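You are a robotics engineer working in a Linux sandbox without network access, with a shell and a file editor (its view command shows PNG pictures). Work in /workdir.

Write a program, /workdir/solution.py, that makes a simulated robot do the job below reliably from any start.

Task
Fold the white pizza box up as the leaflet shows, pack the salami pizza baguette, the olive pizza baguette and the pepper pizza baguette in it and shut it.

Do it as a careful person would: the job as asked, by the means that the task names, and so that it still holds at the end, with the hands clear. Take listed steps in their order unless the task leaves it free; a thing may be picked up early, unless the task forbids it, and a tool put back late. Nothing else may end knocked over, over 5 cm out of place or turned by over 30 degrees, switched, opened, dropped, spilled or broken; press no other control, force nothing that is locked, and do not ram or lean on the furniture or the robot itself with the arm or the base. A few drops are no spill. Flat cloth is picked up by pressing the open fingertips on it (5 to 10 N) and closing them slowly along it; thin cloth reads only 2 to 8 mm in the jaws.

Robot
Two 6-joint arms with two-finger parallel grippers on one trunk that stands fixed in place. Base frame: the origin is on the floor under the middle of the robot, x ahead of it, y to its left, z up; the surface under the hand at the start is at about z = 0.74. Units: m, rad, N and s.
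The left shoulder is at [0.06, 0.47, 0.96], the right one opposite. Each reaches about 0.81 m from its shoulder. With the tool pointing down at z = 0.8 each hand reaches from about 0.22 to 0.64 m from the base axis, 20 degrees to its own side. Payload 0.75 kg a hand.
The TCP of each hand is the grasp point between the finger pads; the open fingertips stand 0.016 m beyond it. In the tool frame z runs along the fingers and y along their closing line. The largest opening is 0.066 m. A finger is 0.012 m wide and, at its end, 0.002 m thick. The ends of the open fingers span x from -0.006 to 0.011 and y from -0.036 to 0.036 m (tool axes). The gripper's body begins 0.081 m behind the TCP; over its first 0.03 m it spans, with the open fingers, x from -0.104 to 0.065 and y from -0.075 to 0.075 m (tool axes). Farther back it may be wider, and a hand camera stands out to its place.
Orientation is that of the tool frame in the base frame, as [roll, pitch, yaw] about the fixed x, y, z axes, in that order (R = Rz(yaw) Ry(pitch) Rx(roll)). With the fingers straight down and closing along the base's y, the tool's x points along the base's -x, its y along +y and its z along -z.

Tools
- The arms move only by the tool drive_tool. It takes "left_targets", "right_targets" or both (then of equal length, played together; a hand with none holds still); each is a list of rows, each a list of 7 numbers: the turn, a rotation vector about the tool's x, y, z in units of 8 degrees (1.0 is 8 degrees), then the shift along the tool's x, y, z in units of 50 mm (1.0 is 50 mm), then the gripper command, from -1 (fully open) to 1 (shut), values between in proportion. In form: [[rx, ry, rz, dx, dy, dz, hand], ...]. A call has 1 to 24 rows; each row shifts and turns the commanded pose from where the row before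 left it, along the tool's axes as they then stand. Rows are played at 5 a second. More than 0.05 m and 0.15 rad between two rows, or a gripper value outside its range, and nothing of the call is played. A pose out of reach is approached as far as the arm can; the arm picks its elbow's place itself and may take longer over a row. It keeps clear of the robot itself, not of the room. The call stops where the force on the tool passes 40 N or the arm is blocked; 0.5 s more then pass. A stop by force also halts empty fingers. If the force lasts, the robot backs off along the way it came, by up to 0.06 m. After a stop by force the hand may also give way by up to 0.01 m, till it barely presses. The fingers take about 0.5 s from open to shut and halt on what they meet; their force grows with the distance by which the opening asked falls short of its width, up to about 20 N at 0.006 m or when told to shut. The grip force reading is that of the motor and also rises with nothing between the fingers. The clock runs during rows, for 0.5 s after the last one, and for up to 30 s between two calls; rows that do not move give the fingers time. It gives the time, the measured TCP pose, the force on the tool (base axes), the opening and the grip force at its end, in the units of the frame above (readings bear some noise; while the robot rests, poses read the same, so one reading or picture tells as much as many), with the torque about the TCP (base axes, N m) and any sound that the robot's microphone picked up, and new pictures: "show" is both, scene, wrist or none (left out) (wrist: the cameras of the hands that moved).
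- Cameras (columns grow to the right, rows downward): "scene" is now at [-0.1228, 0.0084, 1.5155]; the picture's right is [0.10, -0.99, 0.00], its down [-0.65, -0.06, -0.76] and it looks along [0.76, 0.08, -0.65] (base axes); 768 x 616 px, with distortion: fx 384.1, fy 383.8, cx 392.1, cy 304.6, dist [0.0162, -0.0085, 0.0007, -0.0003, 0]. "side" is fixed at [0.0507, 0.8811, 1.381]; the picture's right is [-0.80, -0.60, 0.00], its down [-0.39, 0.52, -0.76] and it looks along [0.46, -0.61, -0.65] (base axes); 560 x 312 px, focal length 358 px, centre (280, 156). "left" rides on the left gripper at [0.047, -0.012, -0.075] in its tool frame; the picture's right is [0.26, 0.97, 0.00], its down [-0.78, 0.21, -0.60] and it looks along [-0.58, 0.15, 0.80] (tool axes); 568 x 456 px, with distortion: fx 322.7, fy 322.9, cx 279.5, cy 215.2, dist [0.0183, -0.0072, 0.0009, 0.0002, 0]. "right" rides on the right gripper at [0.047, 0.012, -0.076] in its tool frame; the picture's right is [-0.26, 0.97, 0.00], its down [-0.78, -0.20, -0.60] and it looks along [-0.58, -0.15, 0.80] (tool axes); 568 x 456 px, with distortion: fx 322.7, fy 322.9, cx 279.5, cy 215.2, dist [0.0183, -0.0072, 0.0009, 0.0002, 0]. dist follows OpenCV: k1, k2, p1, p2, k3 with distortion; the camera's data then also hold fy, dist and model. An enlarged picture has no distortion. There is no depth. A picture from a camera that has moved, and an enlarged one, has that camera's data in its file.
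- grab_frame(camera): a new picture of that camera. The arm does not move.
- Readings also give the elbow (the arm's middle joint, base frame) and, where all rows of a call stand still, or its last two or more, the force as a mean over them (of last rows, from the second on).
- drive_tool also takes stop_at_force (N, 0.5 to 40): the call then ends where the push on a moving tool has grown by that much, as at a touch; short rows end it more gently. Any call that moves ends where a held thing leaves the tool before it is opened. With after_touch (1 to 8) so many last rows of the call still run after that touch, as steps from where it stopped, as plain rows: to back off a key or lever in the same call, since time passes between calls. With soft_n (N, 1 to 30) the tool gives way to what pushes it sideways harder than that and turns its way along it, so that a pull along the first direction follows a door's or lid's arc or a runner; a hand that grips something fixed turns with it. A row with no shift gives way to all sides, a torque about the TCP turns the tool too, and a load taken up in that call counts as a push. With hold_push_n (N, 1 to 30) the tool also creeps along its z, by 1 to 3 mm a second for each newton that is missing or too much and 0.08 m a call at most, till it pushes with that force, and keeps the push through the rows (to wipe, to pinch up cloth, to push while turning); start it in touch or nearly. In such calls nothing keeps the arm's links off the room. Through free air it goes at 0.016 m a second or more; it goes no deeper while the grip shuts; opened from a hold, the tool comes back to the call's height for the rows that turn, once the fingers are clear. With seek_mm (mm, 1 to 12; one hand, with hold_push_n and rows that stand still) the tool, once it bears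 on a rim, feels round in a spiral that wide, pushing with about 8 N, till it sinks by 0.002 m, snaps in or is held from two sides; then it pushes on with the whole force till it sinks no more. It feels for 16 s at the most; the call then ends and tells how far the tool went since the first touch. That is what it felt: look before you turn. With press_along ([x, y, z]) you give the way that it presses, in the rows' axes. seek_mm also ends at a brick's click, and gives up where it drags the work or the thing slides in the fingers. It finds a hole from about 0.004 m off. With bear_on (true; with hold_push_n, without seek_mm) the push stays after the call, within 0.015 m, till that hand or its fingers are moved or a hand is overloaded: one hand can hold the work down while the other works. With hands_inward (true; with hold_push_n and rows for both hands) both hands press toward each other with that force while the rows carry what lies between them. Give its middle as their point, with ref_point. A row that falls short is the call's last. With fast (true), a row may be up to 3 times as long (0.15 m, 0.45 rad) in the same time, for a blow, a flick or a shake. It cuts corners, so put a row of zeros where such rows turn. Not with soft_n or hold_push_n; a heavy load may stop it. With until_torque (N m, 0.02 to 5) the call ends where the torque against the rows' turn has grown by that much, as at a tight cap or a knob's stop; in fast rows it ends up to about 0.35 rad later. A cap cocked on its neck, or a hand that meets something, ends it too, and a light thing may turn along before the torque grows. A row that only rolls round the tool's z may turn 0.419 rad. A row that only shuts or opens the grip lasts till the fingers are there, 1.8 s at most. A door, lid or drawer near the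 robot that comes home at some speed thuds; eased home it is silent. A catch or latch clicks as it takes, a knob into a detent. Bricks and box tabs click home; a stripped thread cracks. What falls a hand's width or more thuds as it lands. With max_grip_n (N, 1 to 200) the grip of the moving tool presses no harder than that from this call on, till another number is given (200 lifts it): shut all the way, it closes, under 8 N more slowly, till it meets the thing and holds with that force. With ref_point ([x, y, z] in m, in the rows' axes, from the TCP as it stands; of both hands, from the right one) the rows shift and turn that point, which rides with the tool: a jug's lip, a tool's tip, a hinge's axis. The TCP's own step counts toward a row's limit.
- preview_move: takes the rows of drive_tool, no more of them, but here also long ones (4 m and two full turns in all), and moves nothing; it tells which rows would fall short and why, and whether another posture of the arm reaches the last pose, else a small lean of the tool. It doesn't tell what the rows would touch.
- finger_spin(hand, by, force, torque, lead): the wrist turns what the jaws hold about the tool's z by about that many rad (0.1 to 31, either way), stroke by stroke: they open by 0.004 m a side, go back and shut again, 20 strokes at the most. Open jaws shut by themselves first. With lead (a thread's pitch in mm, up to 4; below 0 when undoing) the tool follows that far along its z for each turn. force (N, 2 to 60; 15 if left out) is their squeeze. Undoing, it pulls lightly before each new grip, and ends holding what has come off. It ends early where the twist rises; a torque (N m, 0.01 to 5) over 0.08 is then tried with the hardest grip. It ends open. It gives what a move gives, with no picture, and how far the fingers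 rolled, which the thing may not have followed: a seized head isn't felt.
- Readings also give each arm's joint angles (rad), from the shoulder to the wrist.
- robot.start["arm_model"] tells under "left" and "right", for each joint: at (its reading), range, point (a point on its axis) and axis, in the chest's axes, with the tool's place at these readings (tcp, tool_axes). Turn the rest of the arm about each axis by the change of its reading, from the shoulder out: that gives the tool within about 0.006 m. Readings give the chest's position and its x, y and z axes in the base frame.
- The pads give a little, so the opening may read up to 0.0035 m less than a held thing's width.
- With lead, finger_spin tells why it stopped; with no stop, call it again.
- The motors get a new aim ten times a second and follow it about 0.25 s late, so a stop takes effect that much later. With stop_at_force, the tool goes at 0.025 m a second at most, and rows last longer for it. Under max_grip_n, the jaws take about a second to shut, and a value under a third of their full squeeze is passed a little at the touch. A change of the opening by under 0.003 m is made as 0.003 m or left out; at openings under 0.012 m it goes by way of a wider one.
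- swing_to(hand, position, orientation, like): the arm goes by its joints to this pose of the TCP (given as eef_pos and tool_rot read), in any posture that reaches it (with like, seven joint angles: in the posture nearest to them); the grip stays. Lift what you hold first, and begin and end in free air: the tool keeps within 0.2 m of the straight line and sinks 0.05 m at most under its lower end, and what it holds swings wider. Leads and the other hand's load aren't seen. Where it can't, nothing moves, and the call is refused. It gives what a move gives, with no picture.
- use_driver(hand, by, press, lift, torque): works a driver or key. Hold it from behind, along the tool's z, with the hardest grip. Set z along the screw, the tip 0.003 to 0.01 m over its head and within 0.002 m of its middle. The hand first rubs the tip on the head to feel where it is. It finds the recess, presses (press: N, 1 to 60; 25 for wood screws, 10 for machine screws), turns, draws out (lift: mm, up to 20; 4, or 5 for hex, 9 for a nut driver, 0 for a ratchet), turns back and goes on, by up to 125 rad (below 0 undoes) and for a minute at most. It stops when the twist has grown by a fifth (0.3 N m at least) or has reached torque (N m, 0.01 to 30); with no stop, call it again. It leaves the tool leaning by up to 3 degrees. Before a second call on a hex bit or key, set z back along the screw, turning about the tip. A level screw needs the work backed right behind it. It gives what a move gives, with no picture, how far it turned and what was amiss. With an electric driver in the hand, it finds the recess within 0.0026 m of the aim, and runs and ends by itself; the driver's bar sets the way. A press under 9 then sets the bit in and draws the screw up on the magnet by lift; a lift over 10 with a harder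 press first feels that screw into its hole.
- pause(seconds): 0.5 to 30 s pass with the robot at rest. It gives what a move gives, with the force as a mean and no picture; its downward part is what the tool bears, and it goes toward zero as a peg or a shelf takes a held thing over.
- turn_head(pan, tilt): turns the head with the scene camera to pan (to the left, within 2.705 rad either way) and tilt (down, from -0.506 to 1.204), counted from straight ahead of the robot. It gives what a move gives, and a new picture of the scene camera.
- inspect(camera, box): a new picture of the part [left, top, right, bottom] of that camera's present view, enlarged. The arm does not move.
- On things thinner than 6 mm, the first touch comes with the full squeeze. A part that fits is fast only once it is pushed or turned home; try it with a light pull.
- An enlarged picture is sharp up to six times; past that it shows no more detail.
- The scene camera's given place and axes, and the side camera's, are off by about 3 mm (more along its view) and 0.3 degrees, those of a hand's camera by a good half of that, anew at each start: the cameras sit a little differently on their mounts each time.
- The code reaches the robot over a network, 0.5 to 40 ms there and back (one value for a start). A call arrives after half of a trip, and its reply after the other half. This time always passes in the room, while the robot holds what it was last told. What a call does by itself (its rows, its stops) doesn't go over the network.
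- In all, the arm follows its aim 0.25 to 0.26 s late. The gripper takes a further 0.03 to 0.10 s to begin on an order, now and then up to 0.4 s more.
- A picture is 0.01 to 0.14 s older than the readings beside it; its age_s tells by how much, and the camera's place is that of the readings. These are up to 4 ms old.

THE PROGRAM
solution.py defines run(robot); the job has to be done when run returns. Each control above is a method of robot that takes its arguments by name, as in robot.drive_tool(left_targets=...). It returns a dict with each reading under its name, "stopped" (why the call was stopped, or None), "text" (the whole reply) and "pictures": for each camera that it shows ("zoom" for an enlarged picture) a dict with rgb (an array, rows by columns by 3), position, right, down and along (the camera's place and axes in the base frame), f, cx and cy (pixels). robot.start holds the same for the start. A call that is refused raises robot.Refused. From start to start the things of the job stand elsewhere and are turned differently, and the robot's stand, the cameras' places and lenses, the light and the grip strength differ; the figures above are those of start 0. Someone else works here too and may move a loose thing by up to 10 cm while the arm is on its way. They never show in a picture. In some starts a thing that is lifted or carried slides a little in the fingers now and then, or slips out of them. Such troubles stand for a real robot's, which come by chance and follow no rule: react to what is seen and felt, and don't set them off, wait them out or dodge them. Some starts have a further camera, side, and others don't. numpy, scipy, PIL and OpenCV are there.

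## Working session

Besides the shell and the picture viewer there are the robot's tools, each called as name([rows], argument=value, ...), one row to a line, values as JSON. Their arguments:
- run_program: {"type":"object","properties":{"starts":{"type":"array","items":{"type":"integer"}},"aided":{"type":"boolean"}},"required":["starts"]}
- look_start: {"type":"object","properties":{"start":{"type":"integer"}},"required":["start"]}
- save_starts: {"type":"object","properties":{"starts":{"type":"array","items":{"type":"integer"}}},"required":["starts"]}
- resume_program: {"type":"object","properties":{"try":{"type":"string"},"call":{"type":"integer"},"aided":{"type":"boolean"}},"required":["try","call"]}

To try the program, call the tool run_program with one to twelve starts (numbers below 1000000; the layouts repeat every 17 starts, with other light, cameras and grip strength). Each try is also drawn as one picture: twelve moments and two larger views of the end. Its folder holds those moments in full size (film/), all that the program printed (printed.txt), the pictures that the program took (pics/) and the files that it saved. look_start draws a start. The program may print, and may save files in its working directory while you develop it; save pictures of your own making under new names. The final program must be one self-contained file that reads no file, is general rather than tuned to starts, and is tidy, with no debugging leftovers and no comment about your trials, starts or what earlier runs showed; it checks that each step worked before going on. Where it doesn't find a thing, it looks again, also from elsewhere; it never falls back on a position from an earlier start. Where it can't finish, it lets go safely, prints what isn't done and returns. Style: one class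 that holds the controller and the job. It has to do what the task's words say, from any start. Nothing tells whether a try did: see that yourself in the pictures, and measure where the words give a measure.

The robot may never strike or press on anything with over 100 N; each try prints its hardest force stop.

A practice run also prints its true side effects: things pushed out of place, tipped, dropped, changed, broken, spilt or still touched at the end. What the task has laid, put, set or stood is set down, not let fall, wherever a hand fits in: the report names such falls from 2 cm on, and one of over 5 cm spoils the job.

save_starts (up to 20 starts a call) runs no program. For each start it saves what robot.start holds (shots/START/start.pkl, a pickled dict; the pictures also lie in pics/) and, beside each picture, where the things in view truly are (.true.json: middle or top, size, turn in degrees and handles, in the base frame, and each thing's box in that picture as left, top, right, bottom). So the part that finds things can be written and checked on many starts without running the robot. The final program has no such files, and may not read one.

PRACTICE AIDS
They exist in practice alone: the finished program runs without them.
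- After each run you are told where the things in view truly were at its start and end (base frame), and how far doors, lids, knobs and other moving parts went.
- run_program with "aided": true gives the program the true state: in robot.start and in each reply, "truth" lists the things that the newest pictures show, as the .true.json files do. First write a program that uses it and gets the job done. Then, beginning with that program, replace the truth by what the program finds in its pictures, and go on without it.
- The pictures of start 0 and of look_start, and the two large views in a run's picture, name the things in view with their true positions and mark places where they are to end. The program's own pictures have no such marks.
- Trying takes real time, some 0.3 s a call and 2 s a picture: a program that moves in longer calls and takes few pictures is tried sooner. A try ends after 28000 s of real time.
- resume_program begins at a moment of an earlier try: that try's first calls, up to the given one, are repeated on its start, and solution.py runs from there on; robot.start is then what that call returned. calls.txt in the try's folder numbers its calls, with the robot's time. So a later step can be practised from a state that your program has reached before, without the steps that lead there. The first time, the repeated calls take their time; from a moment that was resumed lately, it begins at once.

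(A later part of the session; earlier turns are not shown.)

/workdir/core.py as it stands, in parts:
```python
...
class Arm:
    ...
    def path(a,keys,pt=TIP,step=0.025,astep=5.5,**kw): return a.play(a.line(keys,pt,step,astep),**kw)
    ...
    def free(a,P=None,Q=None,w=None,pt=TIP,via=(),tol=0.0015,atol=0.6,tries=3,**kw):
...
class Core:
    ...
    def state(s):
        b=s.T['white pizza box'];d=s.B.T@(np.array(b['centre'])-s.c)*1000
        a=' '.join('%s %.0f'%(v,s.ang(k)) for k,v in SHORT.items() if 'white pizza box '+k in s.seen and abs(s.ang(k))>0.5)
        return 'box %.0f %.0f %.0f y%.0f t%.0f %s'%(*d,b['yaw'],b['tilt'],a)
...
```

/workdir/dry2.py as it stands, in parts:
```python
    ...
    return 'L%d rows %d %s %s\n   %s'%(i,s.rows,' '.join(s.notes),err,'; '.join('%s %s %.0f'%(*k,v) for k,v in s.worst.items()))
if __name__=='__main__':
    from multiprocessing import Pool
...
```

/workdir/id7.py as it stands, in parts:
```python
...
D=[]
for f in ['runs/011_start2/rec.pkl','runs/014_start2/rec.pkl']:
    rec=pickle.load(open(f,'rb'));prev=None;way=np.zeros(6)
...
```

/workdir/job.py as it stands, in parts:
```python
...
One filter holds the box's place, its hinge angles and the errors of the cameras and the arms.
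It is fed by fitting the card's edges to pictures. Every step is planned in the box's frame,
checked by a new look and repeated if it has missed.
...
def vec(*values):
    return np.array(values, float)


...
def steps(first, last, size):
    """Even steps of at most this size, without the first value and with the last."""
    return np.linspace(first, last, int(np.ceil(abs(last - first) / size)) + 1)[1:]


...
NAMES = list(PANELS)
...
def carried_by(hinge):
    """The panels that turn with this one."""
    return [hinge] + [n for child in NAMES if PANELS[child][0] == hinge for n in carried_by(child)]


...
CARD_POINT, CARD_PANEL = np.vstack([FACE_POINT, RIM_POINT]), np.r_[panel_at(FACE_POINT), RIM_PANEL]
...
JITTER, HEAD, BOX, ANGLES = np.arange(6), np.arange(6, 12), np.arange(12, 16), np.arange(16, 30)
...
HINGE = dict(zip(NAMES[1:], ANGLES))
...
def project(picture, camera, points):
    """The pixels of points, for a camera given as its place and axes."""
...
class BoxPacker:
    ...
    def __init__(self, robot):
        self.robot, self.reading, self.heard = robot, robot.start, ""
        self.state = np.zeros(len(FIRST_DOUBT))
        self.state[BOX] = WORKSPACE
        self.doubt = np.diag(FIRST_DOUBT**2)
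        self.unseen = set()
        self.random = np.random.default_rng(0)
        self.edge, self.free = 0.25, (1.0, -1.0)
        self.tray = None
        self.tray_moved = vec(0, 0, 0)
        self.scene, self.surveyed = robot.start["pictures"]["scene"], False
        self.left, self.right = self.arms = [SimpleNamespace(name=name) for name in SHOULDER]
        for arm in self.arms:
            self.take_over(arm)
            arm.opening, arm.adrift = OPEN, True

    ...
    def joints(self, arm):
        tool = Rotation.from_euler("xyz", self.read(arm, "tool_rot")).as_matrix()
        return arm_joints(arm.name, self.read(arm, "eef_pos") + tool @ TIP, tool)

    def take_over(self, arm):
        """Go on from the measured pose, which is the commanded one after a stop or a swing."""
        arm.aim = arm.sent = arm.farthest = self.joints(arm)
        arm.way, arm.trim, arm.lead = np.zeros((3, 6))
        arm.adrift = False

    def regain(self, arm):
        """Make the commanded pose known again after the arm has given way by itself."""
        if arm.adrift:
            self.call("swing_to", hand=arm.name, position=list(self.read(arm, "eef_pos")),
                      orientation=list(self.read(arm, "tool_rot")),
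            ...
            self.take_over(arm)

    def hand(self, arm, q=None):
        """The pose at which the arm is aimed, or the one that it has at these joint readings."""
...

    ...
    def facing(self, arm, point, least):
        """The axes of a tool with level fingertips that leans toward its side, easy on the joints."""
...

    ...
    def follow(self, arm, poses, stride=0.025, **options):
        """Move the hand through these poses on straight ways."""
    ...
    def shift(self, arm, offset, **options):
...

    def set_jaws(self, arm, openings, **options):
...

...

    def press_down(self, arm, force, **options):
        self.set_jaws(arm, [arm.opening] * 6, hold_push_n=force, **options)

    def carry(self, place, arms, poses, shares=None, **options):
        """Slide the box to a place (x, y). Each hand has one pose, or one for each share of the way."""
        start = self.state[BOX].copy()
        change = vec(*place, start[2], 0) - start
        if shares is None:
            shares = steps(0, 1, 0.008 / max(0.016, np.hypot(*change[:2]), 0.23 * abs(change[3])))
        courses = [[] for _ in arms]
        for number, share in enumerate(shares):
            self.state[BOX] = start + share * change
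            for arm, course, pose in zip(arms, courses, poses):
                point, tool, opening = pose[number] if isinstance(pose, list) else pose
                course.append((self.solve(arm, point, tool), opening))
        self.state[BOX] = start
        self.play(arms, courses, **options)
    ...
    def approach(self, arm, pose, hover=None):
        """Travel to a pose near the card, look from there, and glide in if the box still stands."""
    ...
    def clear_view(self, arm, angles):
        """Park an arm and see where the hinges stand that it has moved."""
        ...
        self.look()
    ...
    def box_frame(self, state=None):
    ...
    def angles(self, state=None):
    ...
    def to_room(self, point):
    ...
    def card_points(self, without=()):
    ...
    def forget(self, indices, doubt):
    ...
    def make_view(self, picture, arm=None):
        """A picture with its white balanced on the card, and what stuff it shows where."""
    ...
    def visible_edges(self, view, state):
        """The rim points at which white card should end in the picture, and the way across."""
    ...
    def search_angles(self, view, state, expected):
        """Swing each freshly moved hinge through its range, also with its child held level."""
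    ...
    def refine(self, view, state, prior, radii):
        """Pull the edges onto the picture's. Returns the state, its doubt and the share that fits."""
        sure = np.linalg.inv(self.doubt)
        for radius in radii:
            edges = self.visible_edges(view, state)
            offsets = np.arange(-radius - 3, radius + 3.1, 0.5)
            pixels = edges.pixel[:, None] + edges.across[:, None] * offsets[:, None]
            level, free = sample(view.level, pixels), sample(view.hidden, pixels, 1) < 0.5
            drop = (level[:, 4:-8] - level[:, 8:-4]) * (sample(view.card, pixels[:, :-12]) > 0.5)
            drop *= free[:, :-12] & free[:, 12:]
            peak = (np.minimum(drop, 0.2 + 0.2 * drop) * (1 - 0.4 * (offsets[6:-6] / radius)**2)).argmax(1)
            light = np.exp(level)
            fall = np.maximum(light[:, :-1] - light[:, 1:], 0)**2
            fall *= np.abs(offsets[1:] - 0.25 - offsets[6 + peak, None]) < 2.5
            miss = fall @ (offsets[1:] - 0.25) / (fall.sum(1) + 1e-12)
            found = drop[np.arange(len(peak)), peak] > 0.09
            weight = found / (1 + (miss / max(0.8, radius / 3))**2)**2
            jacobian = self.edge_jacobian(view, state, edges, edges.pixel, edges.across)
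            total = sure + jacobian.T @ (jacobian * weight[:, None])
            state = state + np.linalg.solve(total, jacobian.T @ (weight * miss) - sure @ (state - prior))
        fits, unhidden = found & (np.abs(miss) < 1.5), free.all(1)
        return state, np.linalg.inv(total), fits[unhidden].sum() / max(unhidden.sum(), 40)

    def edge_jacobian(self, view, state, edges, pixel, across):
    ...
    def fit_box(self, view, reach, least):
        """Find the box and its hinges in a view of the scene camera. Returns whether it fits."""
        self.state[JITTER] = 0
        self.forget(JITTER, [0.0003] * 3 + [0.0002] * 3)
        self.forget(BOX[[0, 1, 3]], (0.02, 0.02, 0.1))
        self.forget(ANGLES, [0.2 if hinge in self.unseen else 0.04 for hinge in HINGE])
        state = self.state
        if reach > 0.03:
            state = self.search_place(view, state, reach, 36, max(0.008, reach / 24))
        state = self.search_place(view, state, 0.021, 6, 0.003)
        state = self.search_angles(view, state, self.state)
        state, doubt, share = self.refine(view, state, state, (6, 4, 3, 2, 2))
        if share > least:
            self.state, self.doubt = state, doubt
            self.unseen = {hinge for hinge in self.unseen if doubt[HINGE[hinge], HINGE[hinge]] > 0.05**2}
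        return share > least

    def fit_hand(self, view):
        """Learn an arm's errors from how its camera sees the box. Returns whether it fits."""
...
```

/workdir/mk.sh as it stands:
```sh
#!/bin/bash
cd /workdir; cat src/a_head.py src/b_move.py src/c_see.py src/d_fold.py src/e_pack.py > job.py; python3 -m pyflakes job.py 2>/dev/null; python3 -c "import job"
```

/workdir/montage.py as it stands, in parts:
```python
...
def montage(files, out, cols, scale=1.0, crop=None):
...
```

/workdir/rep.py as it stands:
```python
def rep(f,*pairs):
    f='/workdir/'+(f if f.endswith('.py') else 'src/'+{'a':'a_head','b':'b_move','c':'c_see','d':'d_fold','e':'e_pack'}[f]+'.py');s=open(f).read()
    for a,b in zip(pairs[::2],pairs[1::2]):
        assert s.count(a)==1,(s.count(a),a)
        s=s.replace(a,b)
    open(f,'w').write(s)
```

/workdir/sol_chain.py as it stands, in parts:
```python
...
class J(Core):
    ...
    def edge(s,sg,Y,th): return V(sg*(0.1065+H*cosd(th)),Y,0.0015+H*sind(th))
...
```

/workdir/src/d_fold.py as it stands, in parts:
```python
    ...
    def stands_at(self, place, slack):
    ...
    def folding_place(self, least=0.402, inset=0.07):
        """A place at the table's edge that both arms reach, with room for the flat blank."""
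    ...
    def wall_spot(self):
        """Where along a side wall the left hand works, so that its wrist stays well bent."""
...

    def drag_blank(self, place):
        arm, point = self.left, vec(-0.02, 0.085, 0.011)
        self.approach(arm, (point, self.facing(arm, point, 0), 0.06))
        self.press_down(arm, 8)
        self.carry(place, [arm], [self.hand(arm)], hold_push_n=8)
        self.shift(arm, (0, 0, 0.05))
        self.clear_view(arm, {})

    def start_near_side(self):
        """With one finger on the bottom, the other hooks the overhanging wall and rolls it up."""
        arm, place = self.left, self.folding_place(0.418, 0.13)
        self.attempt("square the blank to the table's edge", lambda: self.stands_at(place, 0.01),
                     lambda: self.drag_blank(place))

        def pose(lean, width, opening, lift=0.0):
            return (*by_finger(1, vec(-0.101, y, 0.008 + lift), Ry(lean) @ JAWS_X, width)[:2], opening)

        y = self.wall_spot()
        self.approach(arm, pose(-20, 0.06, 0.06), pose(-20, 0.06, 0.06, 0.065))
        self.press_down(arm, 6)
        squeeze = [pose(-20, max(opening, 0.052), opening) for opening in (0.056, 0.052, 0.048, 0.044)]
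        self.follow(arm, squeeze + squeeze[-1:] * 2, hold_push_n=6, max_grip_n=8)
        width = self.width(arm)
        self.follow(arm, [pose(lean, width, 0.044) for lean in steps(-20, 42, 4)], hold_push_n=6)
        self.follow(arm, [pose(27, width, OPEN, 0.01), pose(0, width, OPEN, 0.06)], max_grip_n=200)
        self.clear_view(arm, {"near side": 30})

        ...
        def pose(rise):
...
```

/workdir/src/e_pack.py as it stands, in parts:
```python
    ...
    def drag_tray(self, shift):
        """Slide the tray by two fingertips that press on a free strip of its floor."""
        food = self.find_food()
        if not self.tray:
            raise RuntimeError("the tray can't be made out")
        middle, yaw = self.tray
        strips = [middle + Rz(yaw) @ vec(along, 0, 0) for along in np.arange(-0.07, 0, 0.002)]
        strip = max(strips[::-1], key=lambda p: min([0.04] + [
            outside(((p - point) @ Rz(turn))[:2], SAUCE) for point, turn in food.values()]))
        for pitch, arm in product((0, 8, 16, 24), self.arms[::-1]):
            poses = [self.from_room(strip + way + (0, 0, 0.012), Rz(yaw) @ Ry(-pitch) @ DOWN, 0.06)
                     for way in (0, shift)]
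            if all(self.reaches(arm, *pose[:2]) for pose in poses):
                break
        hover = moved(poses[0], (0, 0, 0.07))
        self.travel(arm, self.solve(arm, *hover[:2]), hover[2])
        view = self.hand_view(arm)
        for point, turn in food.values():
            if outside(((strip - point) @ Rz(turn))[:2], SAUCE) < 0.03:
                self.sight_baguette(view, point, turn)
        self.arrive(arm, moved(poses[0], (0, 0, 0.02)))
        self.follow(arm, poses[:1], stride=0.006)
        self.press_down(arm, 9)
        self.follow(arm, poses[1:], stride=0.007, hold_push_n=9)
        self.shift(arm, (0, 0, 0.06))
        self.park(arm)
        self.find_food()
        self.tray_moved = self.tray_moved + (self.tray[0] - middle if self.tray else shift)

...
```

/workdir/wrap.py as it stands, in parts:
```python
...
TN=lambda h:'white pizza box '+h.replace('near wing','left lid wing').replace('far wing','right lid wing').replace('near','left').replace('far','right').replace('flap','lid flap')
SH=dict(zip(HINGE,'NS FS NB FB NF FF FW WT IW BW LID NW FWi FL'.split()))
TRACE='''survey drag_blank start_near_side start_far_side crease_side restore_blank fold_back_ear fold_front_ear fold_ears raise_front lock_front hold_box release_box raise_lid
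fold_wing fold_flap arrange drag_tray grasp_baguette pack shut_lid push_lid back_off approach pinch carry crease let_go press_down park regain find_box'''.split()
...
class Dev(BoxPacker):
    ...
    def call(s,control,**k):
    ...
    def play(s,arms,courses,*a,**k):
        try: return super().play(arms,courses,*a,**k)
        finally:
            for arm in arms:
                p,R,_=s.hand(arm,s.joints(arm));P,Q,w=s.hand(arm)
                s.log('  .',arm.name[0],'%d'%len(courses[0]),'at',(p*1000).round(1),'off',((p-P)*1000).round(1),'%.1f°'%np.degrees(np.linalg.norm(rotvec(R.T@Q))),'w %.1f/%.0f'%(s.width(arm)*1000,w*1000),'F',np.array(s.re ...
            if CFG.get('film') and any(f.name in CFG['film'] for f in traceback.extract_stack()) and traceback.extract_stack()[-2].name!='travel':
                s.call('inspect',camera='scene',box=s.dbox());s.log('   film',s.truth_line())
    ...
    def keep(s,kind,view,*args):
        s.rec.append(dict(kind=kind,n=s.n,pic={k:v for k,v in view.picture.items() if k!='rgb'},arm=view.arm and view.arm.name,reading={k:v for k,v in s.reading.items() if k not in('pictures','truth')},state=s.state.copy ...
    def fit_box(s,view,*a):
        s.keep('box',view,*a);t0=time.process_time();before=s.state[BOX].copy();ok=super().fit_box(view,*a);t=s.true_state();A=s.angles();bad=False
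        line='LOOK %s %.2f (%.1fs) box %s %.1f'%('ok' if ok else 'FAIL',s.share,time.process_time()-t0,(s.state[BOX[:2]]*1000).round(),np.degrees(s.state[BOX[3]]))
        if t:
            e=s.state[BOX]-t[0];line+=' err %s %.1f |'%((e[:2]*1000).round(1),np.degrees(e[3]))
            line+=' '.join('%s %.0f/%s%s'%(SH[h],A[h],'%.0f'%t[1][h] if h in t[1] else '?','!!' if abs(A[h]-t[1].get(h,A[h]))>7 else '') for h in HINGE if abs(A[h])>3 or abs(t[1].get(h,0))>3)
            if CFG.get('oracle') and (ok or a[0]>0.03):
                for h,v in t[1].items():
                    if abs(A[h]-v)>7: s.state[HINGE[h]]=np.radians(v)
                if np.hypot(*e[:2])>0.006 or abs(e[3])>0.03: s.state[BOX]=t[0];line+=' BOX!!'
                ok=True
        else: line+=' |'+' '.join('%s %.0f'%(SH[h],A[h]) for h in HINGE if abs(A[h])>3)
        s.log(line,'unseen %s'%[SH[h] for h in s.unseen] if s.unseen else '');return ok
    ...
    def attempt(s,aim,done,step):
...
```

```bash
cd /workdir && cat > ev.py <<'EOF'
"""offline replay of looks: python3 ev.py runs/062_start2[:call,call] ...   (with calls: draws /tmp/ev.png)"""
import sys,pickle,os,glob,time
os.environ['OMP_NUM_THREADS']='1'
from job import *
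import job,montage
np.set_printoptions(precision=1,suppress=True,linewidth=190)
SH=dict(zip(HINGE,'NS FS NB FB NF FF FW WT IW BW LID NW FWi FL'.split()))
class Off(BoxPacker):
    def refine(s,*a):
        r=super().refine(*a);s.share=r[2];return r
def load(run,r):
    s=Off(SimpleNamespace(start={**r['reading'],'pictures':{'scene':None}}));n=len(r['state'])
    s.state[:n]=r['state'];s.doubt[:n,:n]=r['doubt'];s.unseen=set(r['unseen'])
    for a,(q,w) in zip(s.arms,r['aims']): a.aim,a.opening=q,w
    cam=r['arm'] or 'zoom';f='%s/pics/%03d_%s.png'%(run,r['n']+1,cam)
    if not os.path.exists(f): f=sorted(glob.glob('%s/pics/*_%s.png'%(run,cam)),key=lambda g:abs(int(g.split('/')[-1].split('_')[0])-r['n']-1))[0];print('using',f)
    pic={**r['pic'],'rgb':cv2.imread(f)[...,::-1].copy()}
    return s,s.make_view(pic,r['arm'] and getattr(s,r['arm']))
def draw(s,v,state=None,name='/tmp/ev.png',im=None,col=(0,0,255)):
    im=v.picture['rgb'][...,::-1].copy() if im is None else im;e=s.visible_edges(v,s.state if state is None else state)
    for p in e.pixel: cv2.circle(im,tuple((p*16).astype(int).tolist()),16,col,-1,cv2.LINE_AA,4)
    cv2.imwrite(name,im);return im
def one(a):
    run,r,pic=a;s,v=load(run,r);t0=time.process_time()
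    if r['kind']=='hand':
        q=s.joints(v.arm);p=s.hand(v.arm,q)[0];ok=s.fit_hand(v);line='HAND %s %.2f moved %s'%(ok,s.share,(s.hand(v.arm,q)[0]-p)*1000);bad=not ok
    else:
        ok=s.fit_box(v,*r['args']);t=r['truth'];A=s.angles();line='%s %.2f (%.1fs) '%(ok,s.share,time.process_time()-t0);bad=not ok
        if t:
            e=s.state[BOX]-t[0];line+='err %s %.1f '%(e[:2]*1000,np.degrees(e[3]));bad|=np.hypot(*e[:2])>0.006
            for h in HINGE:
                if abs(A[h])>3 or abs(t[1].get(h,0))>3:
                    b=abs(A[h]-t[1].get(h,A[h]))>5;bad|=b;line+=' %s %.0f/%s%s'%(SH[h],A[h],'%.0f'%t[1][h] if h in t[1] else '?','!!'*int(b))
    if pic: draw(s,v,name='/tmp/ev_%s_%d.png'%(run[-7:].replace('/',''),r['n']))
    return bad,'%s:%d %s'%(run[5:],r['n'],line)
if __name__=='__main__':
    from multiprocessing import Pool
    jobs=[];every='-v' in sys.argv
    for a in sys.argv[1:]:
        if a[0]=='-': continue
        run,_,calls=a.partition(':');calls=[int(c) for c in calls.split(',') if c]
        jobs+=[(run,r,bool(calls)) for r in pickle.load(open(run+'/rec.pkl','rb')) if (r['n'] in calls and r['kind'] in('box','hand') if calls else r['kind']==('hand' if '-h' in sys.argv else 'box') and ('-f' not in sys.argv or r['unseen']))]
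    res=Pool(2).map(one,jobs,1)
    for (bad,l),j in zip(res,jobs):
        if bad or every or j[2]: print(l)
    print(sum(b for b,_ in res),'bad of',len(res))
    fs=['/tmp/ev_%s_%d.png'%(run[-7:].replace('/',''),r['n']) for run,r,p in jobs if p]
    if fs: montage.montage(fs,'/tmp/ev.png',min(2,len(fs)))
EOF
python3 ev.py runs/062_start2:118,140,143,172
```

```text
062_start2:118 True 0.91 (0.6s) err [-3.3  0.4] 1.5  NS 85/84 FS -0/20!!
062_start2:140 True 0.82 (0.4s) err [7.  3.7] 0.3  NS 88/? FS 13/? FB -1/-11!! NW 7/0!! FWi -4/1!!
062_start2:143 False 0.61 (0.2s) err [1.4 1. ] 0.2  NS 85/85 FS -5/86!! FB -11/? FF 0/-10!! NW 4/0
062_start2:172 True 0.92 (0.4s) err [ 2.1 -4.8] 0.0  NS 85/? FS 86/? FB -11/-11 FF -10/?
3 bad of 4
```

View /tmp/ev.png

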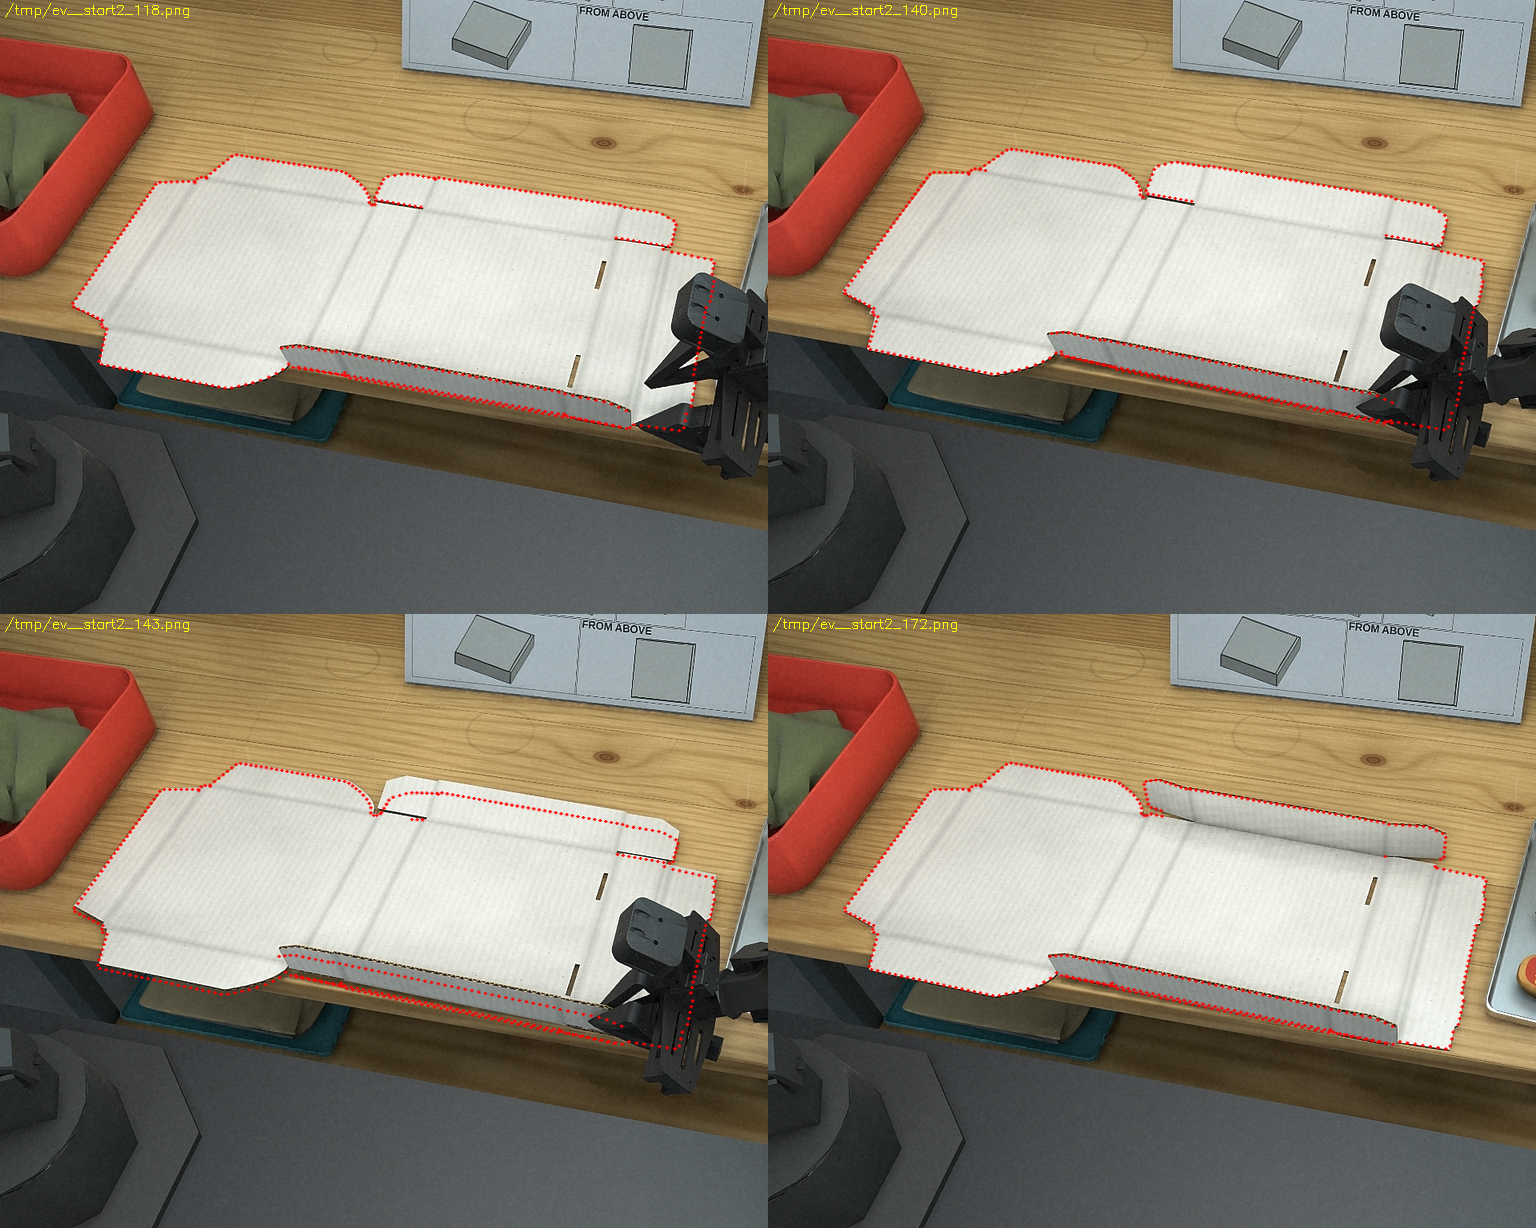

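```bash
cd /workdir && ls runs/062_start2/pics | grep png | tr '\n' ' '; grep -nE "inspect|grab" runs/062_start2/calls.txt | cut -d: -f2 | cut -d' ' -f1 | tr '\n' ' '; grep -vE "drive_tool|inspect|grab" runs/062_start2/calls.txt | tr '\n' ';'
```

```text
000_left.png 000_right.png 000_scene.png 000_side.png 008_scene.png 009_zoom.png 010_zoom.png 011_zoom.png 012_zoom.png 015_zoom.png 016_left.png 020_zoom.png 021_left.png 028_zoom.png 029_right.png 032_zoom.png 033_right.png 040_zoom.png 041_left.png 054_zoom.png 057_zoom.png 058_left.png 071_zoom.png 074_zoom.png 075_left.png 091_zoom.png 094_zoom.png 095_left.png 114_zoom.png 119_zoom.png 120_right.png 129_zoom.png 130_left.png 146_zoom.png 148_zoom.png 149_left.png 172_zoom.png 175_zoom.png 176_right.png 185_zoom.png 186_left.png 208_zoom.png 7 8 9 10 12 13 16 17 22 23 25 26 31 32 43 45 46 57 59 60 73 75 76 90 94 95 103 104 118 120 121 140 143 144 152 153 172 1 0.8 s swing_to;3 5.5 s swing_to;6 13.1 s turn_head;29 56.9 s pause;41 71.8 s swing_to;55 90.2 s swing_to;70 121.7 s swing_to;82 154.9 s pause;83 165.4 s pause;84 175.9 s pause;91 190.6 s pause;115 233.0 s swing_to;129 268.3 s pause;130 278.8 s pause;131 289.3 s pause;161 357.6 s pause;162 368.1 s pause;163 378.6 s pause;173 403.4 s pause;
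```

```bash
cd /workdir && python3 - <<'EOF'
from rep import rep
rep('ev.py','''    cam=r['arm'] or 'zoom';f='%s/pics/%03d_%s.png'%(run,r['n']+1,cam)
    if not os.path.exists(f): f=sorted(glob.glob('%s/pics/*_%s.png'%(run,cam)),key=lambda g:abs(int(g.split('/')[-1].split('_')[0])-r['n']-1))[0];print('using',f)
''','''    f=picfile(run,r)
''','''def load(run,r):''','''def picfile(run,r):
    import json
    key=lambda p:np.r_[p['f'],p['cx'],p['cy'],np.array(p['position'])*1000,p['age_s']*1000]
    fs=sorted(glob.glob('%s/pics/*_%s.json'%(run,r['arm'] or 'zoom')),key=lambda g:int(g.split('/')[-1].split('_')[0]));fs=[f for f in fs if 'true' not in f]
    d=np.array([np.abs(key(json.load(open(f)))-key(r['pic'])).sum() for f in fs]);c=[f for f,x in zip(fs,d) if x<d.min()+0.01]
    if len(c)>1 and 'thumb' in r: c.sort(key=lambda f:np.abs(cv2.imread(f[:-4]+'png')[::40,::40,::-1].astype(int)-r['thumb']).sum())
    return c[0][:-4]+'png'
def load(run,r):''')
rep('wrap.py',"s.rec.append(dict(kind=kind,n=s.n,","s.rec.append(dict(kind=kind,n=s.n,thumb=view.picture['rgb'][::40,::40].copy(),",
'''                p,R,_=s.hand(arm,s.joints(arm));P,Q,w=s.hand(arm)
''','''                p,R,_=s.hand(arm,s.joints(arm));P,Q,w=s.hand(arm)
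                s.rec.append(dict(kind='lag',n=s.n,arm=arm.name,aim=arm.aim.copy(),sent=arm.sent.copy(),way=arm.way.copy(),q=s.joints(arm),by=[f.name for f in traceback.extract_stack()][-8:-1],adrift=arm.adrift,z=p[2]))
''')
EOF
python3 ev.py runs/062_start2:118,140,143,172
```

```text
062_start2:118 True 0.80 (0.5s) err [3.2 2.4] 0.2  NS 89/84 FS 13/20!! NW 5/0 FWi -4/?
062_start2:140 True 0.84 (0.5s) err [1.1 1. ] 0.1  NS 85/? FS -5/? FB 1/-11!! NW 4/0
062_start2:143 True 0.82 (0.2s) err [1.5 1. ] 0.3  NS 85/85 FS -5/86!! FB -11/? FF 5/-10!!
062_start2:172 True 0.91 (0.3s) err [0.2 0.8] 0.6  NS 85/? FS 85/? FB -11/-11 FF -10/?
3 bad of 4
```

View /tmp/ev.png

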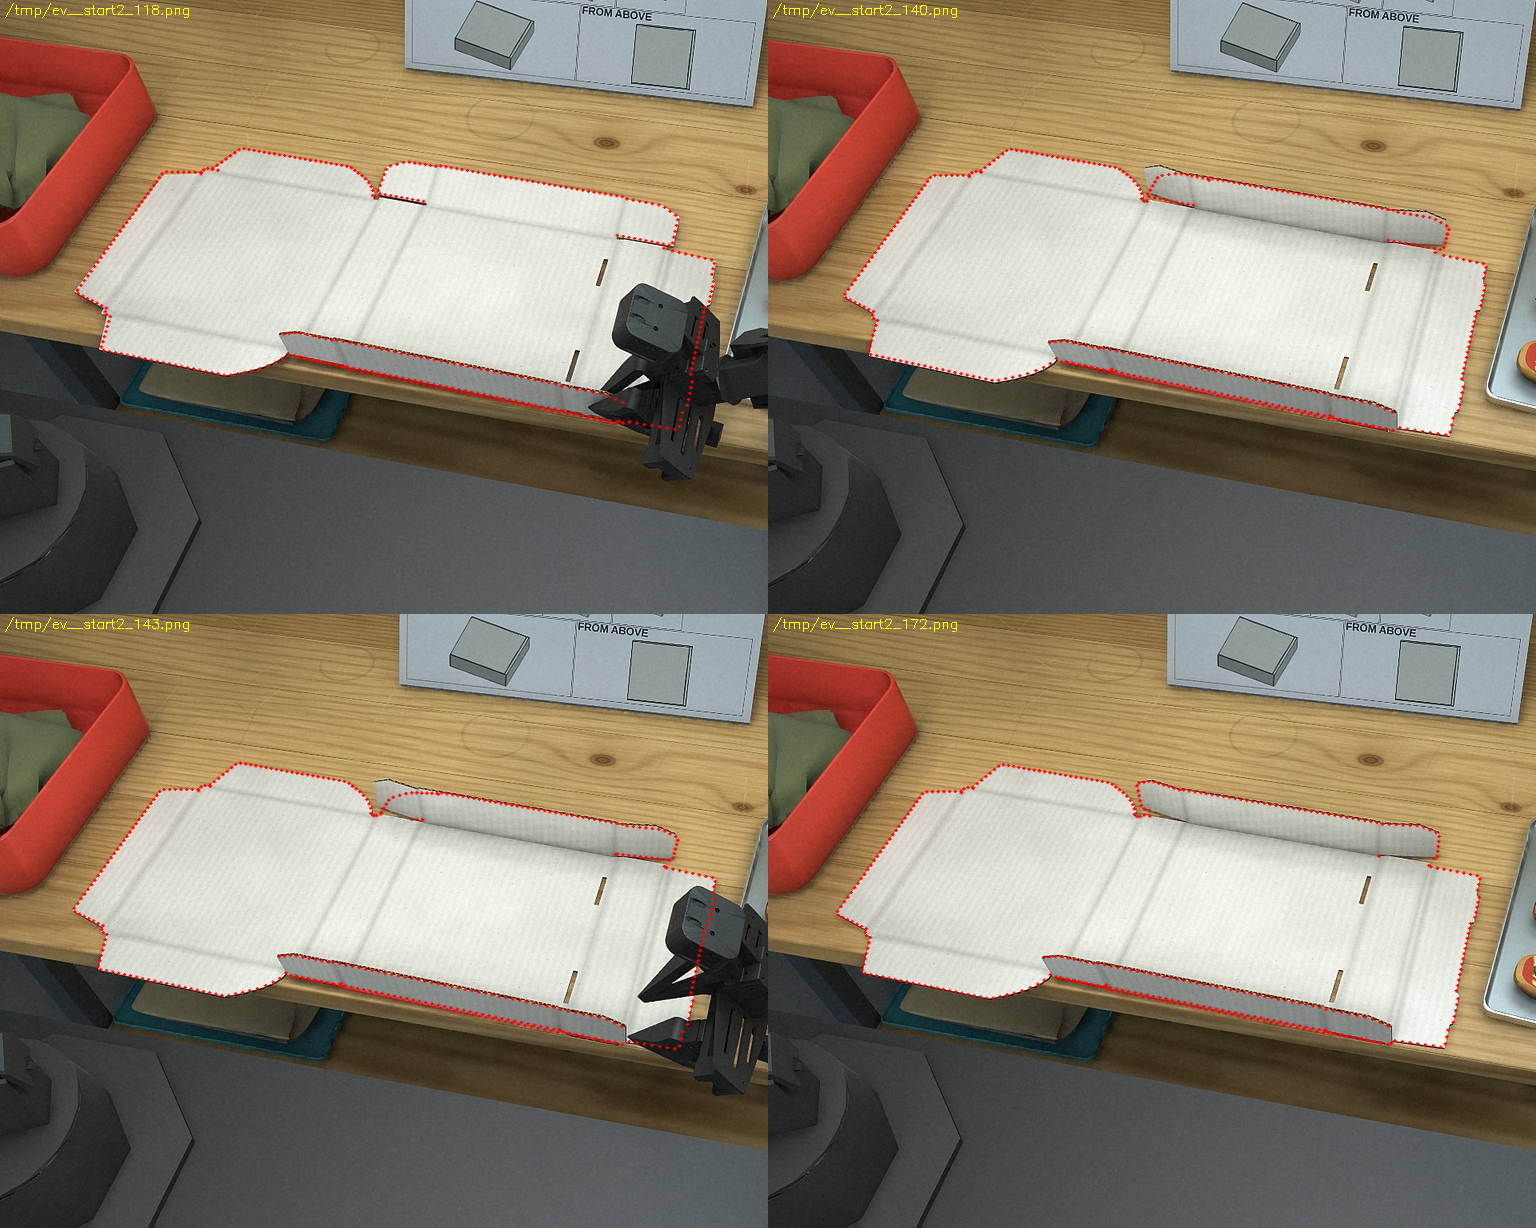

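```bash
cd /workdir && python3 - <<'EOF'
from rep import rep
rep('b','''    def press_down(self, arm, force, **options):
        self.set_jaws(arm, [arm.opening] * 6, hold_push_n=force, **options)
''','''    def press_down(self, arm, force, **options):
        self.set_jaws(arm, [arm.opening] * 10, hold_push_n=force, **options)

    def drag(self, arm, offset, force):
        """Slide what lies under the fingertips, make up for what the arm trails, and lift off."""
        self.press_down(arm, force)
        goal = self.hand(arm, self.joints(arm))[0] + offset @ self.box_frame()[1]
        for _ in range(3):
            miss = (goal - self.hand(arm, self.joints(arm))[0]) * (1, 1, 0)
            if np.linalg.norm(miss) > 0.002:
                self.shift(arm, miss, stride=0.007, hold_push_n=force)
        self.take_over(arm)
        arm.adrift = True
        self.regain(arm)
        self.shift(arm, (0, 0, 0.06))
''')
rep('d','''    def drag_blank(self, place):
        arm, point = self.left, vec(-0.02, 0.085, 0.011)
        self.approach(arm, (point, self.facing(arm, point, 0), 0.06))
        self.press_down(arm, 8)
        self.carry(place, [arm], [self.hand(arm)], hold_push_n=8)
        self.shift(arm, (0, 0, 0.05))
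        self.clear_view(arm, {})
''','''    def way_to_edge(self):
        """How far the blank has to slide for its near wall to overhang the table's edge."""
        x, y = self.folding_place(0.426, 0.133)
        return vec(x - 0.1065 - self.to_room((-0.1065, self.wall_spot(), 0))[0], y - self.state[BOX[1]], 0)

    def drag_blank(self):
        arm, point = self.left, vec(-0.02, 0.085, 0.011)
        self.approach(arm, (point, self.facing(arm, point, 0), 0.06))
        way = self.way_to_edge()
        self.drag(arm, way, 8)
        self.state[BOX[:3]] += way
        self.clear_view(arm, {})
''','''        arm, place = self.left, self.folding_place(0.418, 0.13)
        self.attempt("square the blank to the table's edge", lambda: self.stands_at(place, 0.01),
                     lambda: self.drag_blank(place))
''','''        arm = self.left
        self.attempt("bring the blank to the table's edge",
                     lambda: (np.abs(self.way_to_edge()) < (0.007, 0.02, 1)).all(), self.drag_blank)
''','''        self.approach(arm, pose(-20, 0.06, 0.06), pose(-20, 0.06, 0.06, 0.065))''','''        self.approach(arm, pose(-13, 0.06, 0.06), pose(-13, 0.06, 0.06, 0.065))''',
'''squeeze = [pose(-20, max''','''squeeze = [pose(-13, max''','''steps(-20, 42, 4)''','''steps(-13, 44, 4)''')
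rep('e','''        self.press_down(arm, 9)
        self.follow(arm, poses[1:], stride=0.007, hold_push_n=9)
        self.shift(arm, (0, 0, 0.06))
''','''        self.drag(arm, shift, 9)
''')
rep('c','''        fits, unhidden = found & (np.abs(miss) < 1.5), free.all(1)
        return state, np.linalg.inv(total), fits[unhidden].sum() / max(unhidden.sum(), 40)
''','''        fits = (found & (np.abs(miss) < 1.5))[free.all(1)]
        return state, np.linalg.inv(total), fits.sum() / max(len(fits), 40)
''','''        state = self.search_angles(view, state, self.state)
        state, doubt, share = self.refine(view, state, state, (6, 4, 3, 2, 2))
''','''        starts = [state] + [self.search_angles(view, state, self.state)] * bool(self.unseen)
        fits = [self.refine(view, start, start, (9, 6, 4, 3, 2, 2)) for start in starts]
        state, doubt, share = fits[-1] if fits[-1][2] > fits[0][2] + 0.015 else fits[0]
''','''        self.forget(ANGLES, [0.2 if hinge in self.unseen else 0.04 for hinge in HINGE])''',
'''        loose = {name for hinge in self.unseen for name in carried_by(hinge)}
        self.forget(ANGLES, [0.2 if hinge in loose else 0.04 for hinge in HINGE])''')
rep('wrap.py','''        s.keep('box',view,*a);t0''','''        if s.T:
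            for h in sorted(s.unseen) if len(s.unseen)<9 else []:
                if TN(h) not in s.now:
                    now=s.now;sc=s.scene;cam=np.array(sc['position']),np.array([sc['right'],sc['down'],sc['along']]).T
                    px=project(sc,cam,s.card_points()[CARD_PANEL==NAMES.index(h)].mean(0));s.call('inspect',camera='scene',box=np.clip([px-28,px+28],0,(768,616)).astype(int).ravel().tolist());s.now={**now,**s.now}
        s.keep('box',view,*a);t0''','TRACE=\'\'\'survey','TRACE=\'\'\'drag survey')
EOF
./mk.sh; python3 ev.py runs/062_start2 runs/062_start10 runs/062_start7 -f -v; echo '{"until":5,"oracle":true,"misses":2}' > dev.json
```

```text
062_start2:73 True 0.99 (0.4s) err [0.9 0.9] 0.5  NS 31/?
062_start2:90 True 0.95 (0.5s) err [0.9 1. ] 0.6  NS 85/?
062_start2:118 True 0.79 (0.4s) err [3.1 1.6] 0.3  NS 89/84 FS 13/20!! FF -4/0 NW 4/0 FWi -4/?
062_start2:140 True 0.93 (0.4s) err [1.1 0.9] 0.1  NS 85/? FS 86/? FB -11/-11 FF -10/? NW 4/0
062_start2:172 True 0.98 (0.3s) err [0.8 0.9] 0.6  NS 85/? FS 86/? FB -11/-11 FF -10/?
062_start10:72 True 0.99 (0.4s) err [0.1 4. ] 0.1  NS 26/27
062_start10:91 True 0.91 (0.3s) err [-0.3  4. ] 0.3  NS 82/83
062_start10:118 True 0.89 (0.5s) err [1.5 4.4] 0.0  NS 85/85 FS 15/18 NW 4/0
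062_start10:140 True 0.91 (0.3s) err [0.4 3.9] 0.1  NS 84/84 FS 86/? NW 3/0
062_start7:93 True 0.99 (5.5s) err [-1.7 -1.3] 0.5 
062_start7:94 True 0.99 (1.4s) err [-2.6 -1.6] 0.4  WT 4/?
062_start7:96 True 0.99 (1.3s) err [-2.6 -1.6] 0.2  WT 6/0!! IW -3/?
062_start7:108 False 0.21 (1.3s) err [16.8  0.8] 12.7  WT 6/? IW -3/?
062_start7:109 True 0.99 (1.7s) err [21.6 -5. ] -0.9  WT 6/? IW -3/?
062_start7:111 True 0.99 (1.5s) err [-2.4 -1.9] 0.2  WT 9/0!! IW -7/?
062_start7:123 False 0.21 (1.2s) err [18.8  0.8] 12.7  IW -7/?
062_start7:124 True 0.99 (1.7s) err [-1.9 -1.6] 0.3  WT 6/? IW -3/?
062_start7:126 True 0.99 (1.5s) err [-2.3 -1.9] 0.2  WT 6/0!! IW -4/?
062_start7:138 False 0.20 (1.5s) err [20.   0.7] 12.5  WT 6/? IW -4/?
062_start7:139 True 1.00 (1.8s) err [-1.7 -1.6] 0.2  WT 7/? IW -5/?
062_start7:141 True 0.99 (1.6s) err [-2.2 -1.7] 0.1  WT 7/0!! IW -5/?
062_start7:153 False 0.22 (1.2s) err [20.5  0.8] 12.6  WT 7/? IW -5/?
062_start7:154 True 0.99 (1.7s) err [-2.1 -1.4] 0.3  WT 7/? IW -5/?
10 bad of 23
```

```bash
cd /workdir && python3 - <<'EOF'
from rep import rep
rep('b','''        self.take_over(arm)
        arm.adrift = True
        self.regain(arm)
        self.shift(arm, (0, 0, 0.06))''','''        self.regain(arm)
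        self.shift(arm, (0, 0, 0.06))''','''        self.unseen = set()
''','''        self.unseen, self.resting = set(), np.zeros(len(HINGE))
''')
rep('c','''        self.forget(ANGLES, [0.2 if hinge in loose else 0.04 for hinge in HINGE])
        state = self.state
''','''        loose = np.array([hinge in loose for hinge in HINGE])
        self.forget(ANGLES, np.where(loose, 0.2, 0.05))
        state = self.state.copy()
        state[ANGLES] = np.where(loose, state[ANGLES], self.resting)
''','''            self.state, self.doubt = state, doubt
            self.unseen = {hinge for hinge in self.unseen if doubt[HINGE[hinge], HINGE[hinge]] > 0.05**2}
''','''            self.state, self.doubt, self.unseen = state, doubt, set()
            self.resting = np.where(loose | (doubt[ANGLES, ANGLES] < 0.02**2), state[ANGLES], self.resting)
''')
rep('wrap.py',"unseen=set(s.unseen),","unseen=set(s.unseen),resting=s.resting.copy(),","s.state[HINGE[h]]=np.radians(v)","s.state[HINGE[h]]=s.resting[HINGE[h]-ANGLES[0]]=np.radians(v)")
rep('ev.py',"s.unseen=set(r['unseen'])","s.unseen=set(r['unseen']);s.resting=r.get('resting',s.state[ANGLES])")
EOF
./mk.sh; python3 ev.py runs/062_start2 runs/062_start10 -f -v
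```

```text
062_start2:73 True 0.99 (0.4s) err [0.9 0.9] 0.5  NS 31/?
062_start2:90 True 0.95 (0.4s) err [0.9 1. ] 0.6  NS 85/?
062_start2:118 True 0.80 (0.4s) err [3.1 1.4] 0.3  NS 89/84 FS 13/20!! FF -4/0 NW 7/0!! FWi -4/?
062_start2:140 True 0.93 (0.4s) err [1.1 1. ] 0.1  NS 85/? FS 86/? FB -11/-11 FF -10/?
062_start2:172 True 0.98 (0.3s) err [0.8 0.9] 0.6  NS 85/? FS 86/? FB -11/-11 FF -10/?
062_start10:72 True 0.99 (0.3s) err [0.1 4. ] 0.1  NS 26/27
062_start10:91 True 0.91 (0.3s) err [-0.3  4. ] 0.3  NS 82/83
062_start10:118 True 0.89 (0.4s) err [1.5 4.4] 0.0  NS 85/85 FS 15/18 NW 5/0
062_start10:140 True 0.91 (0.3s) err [0.4 3.9] 0.1  NS 84/84 FS 86/?
1 bad of 9
```

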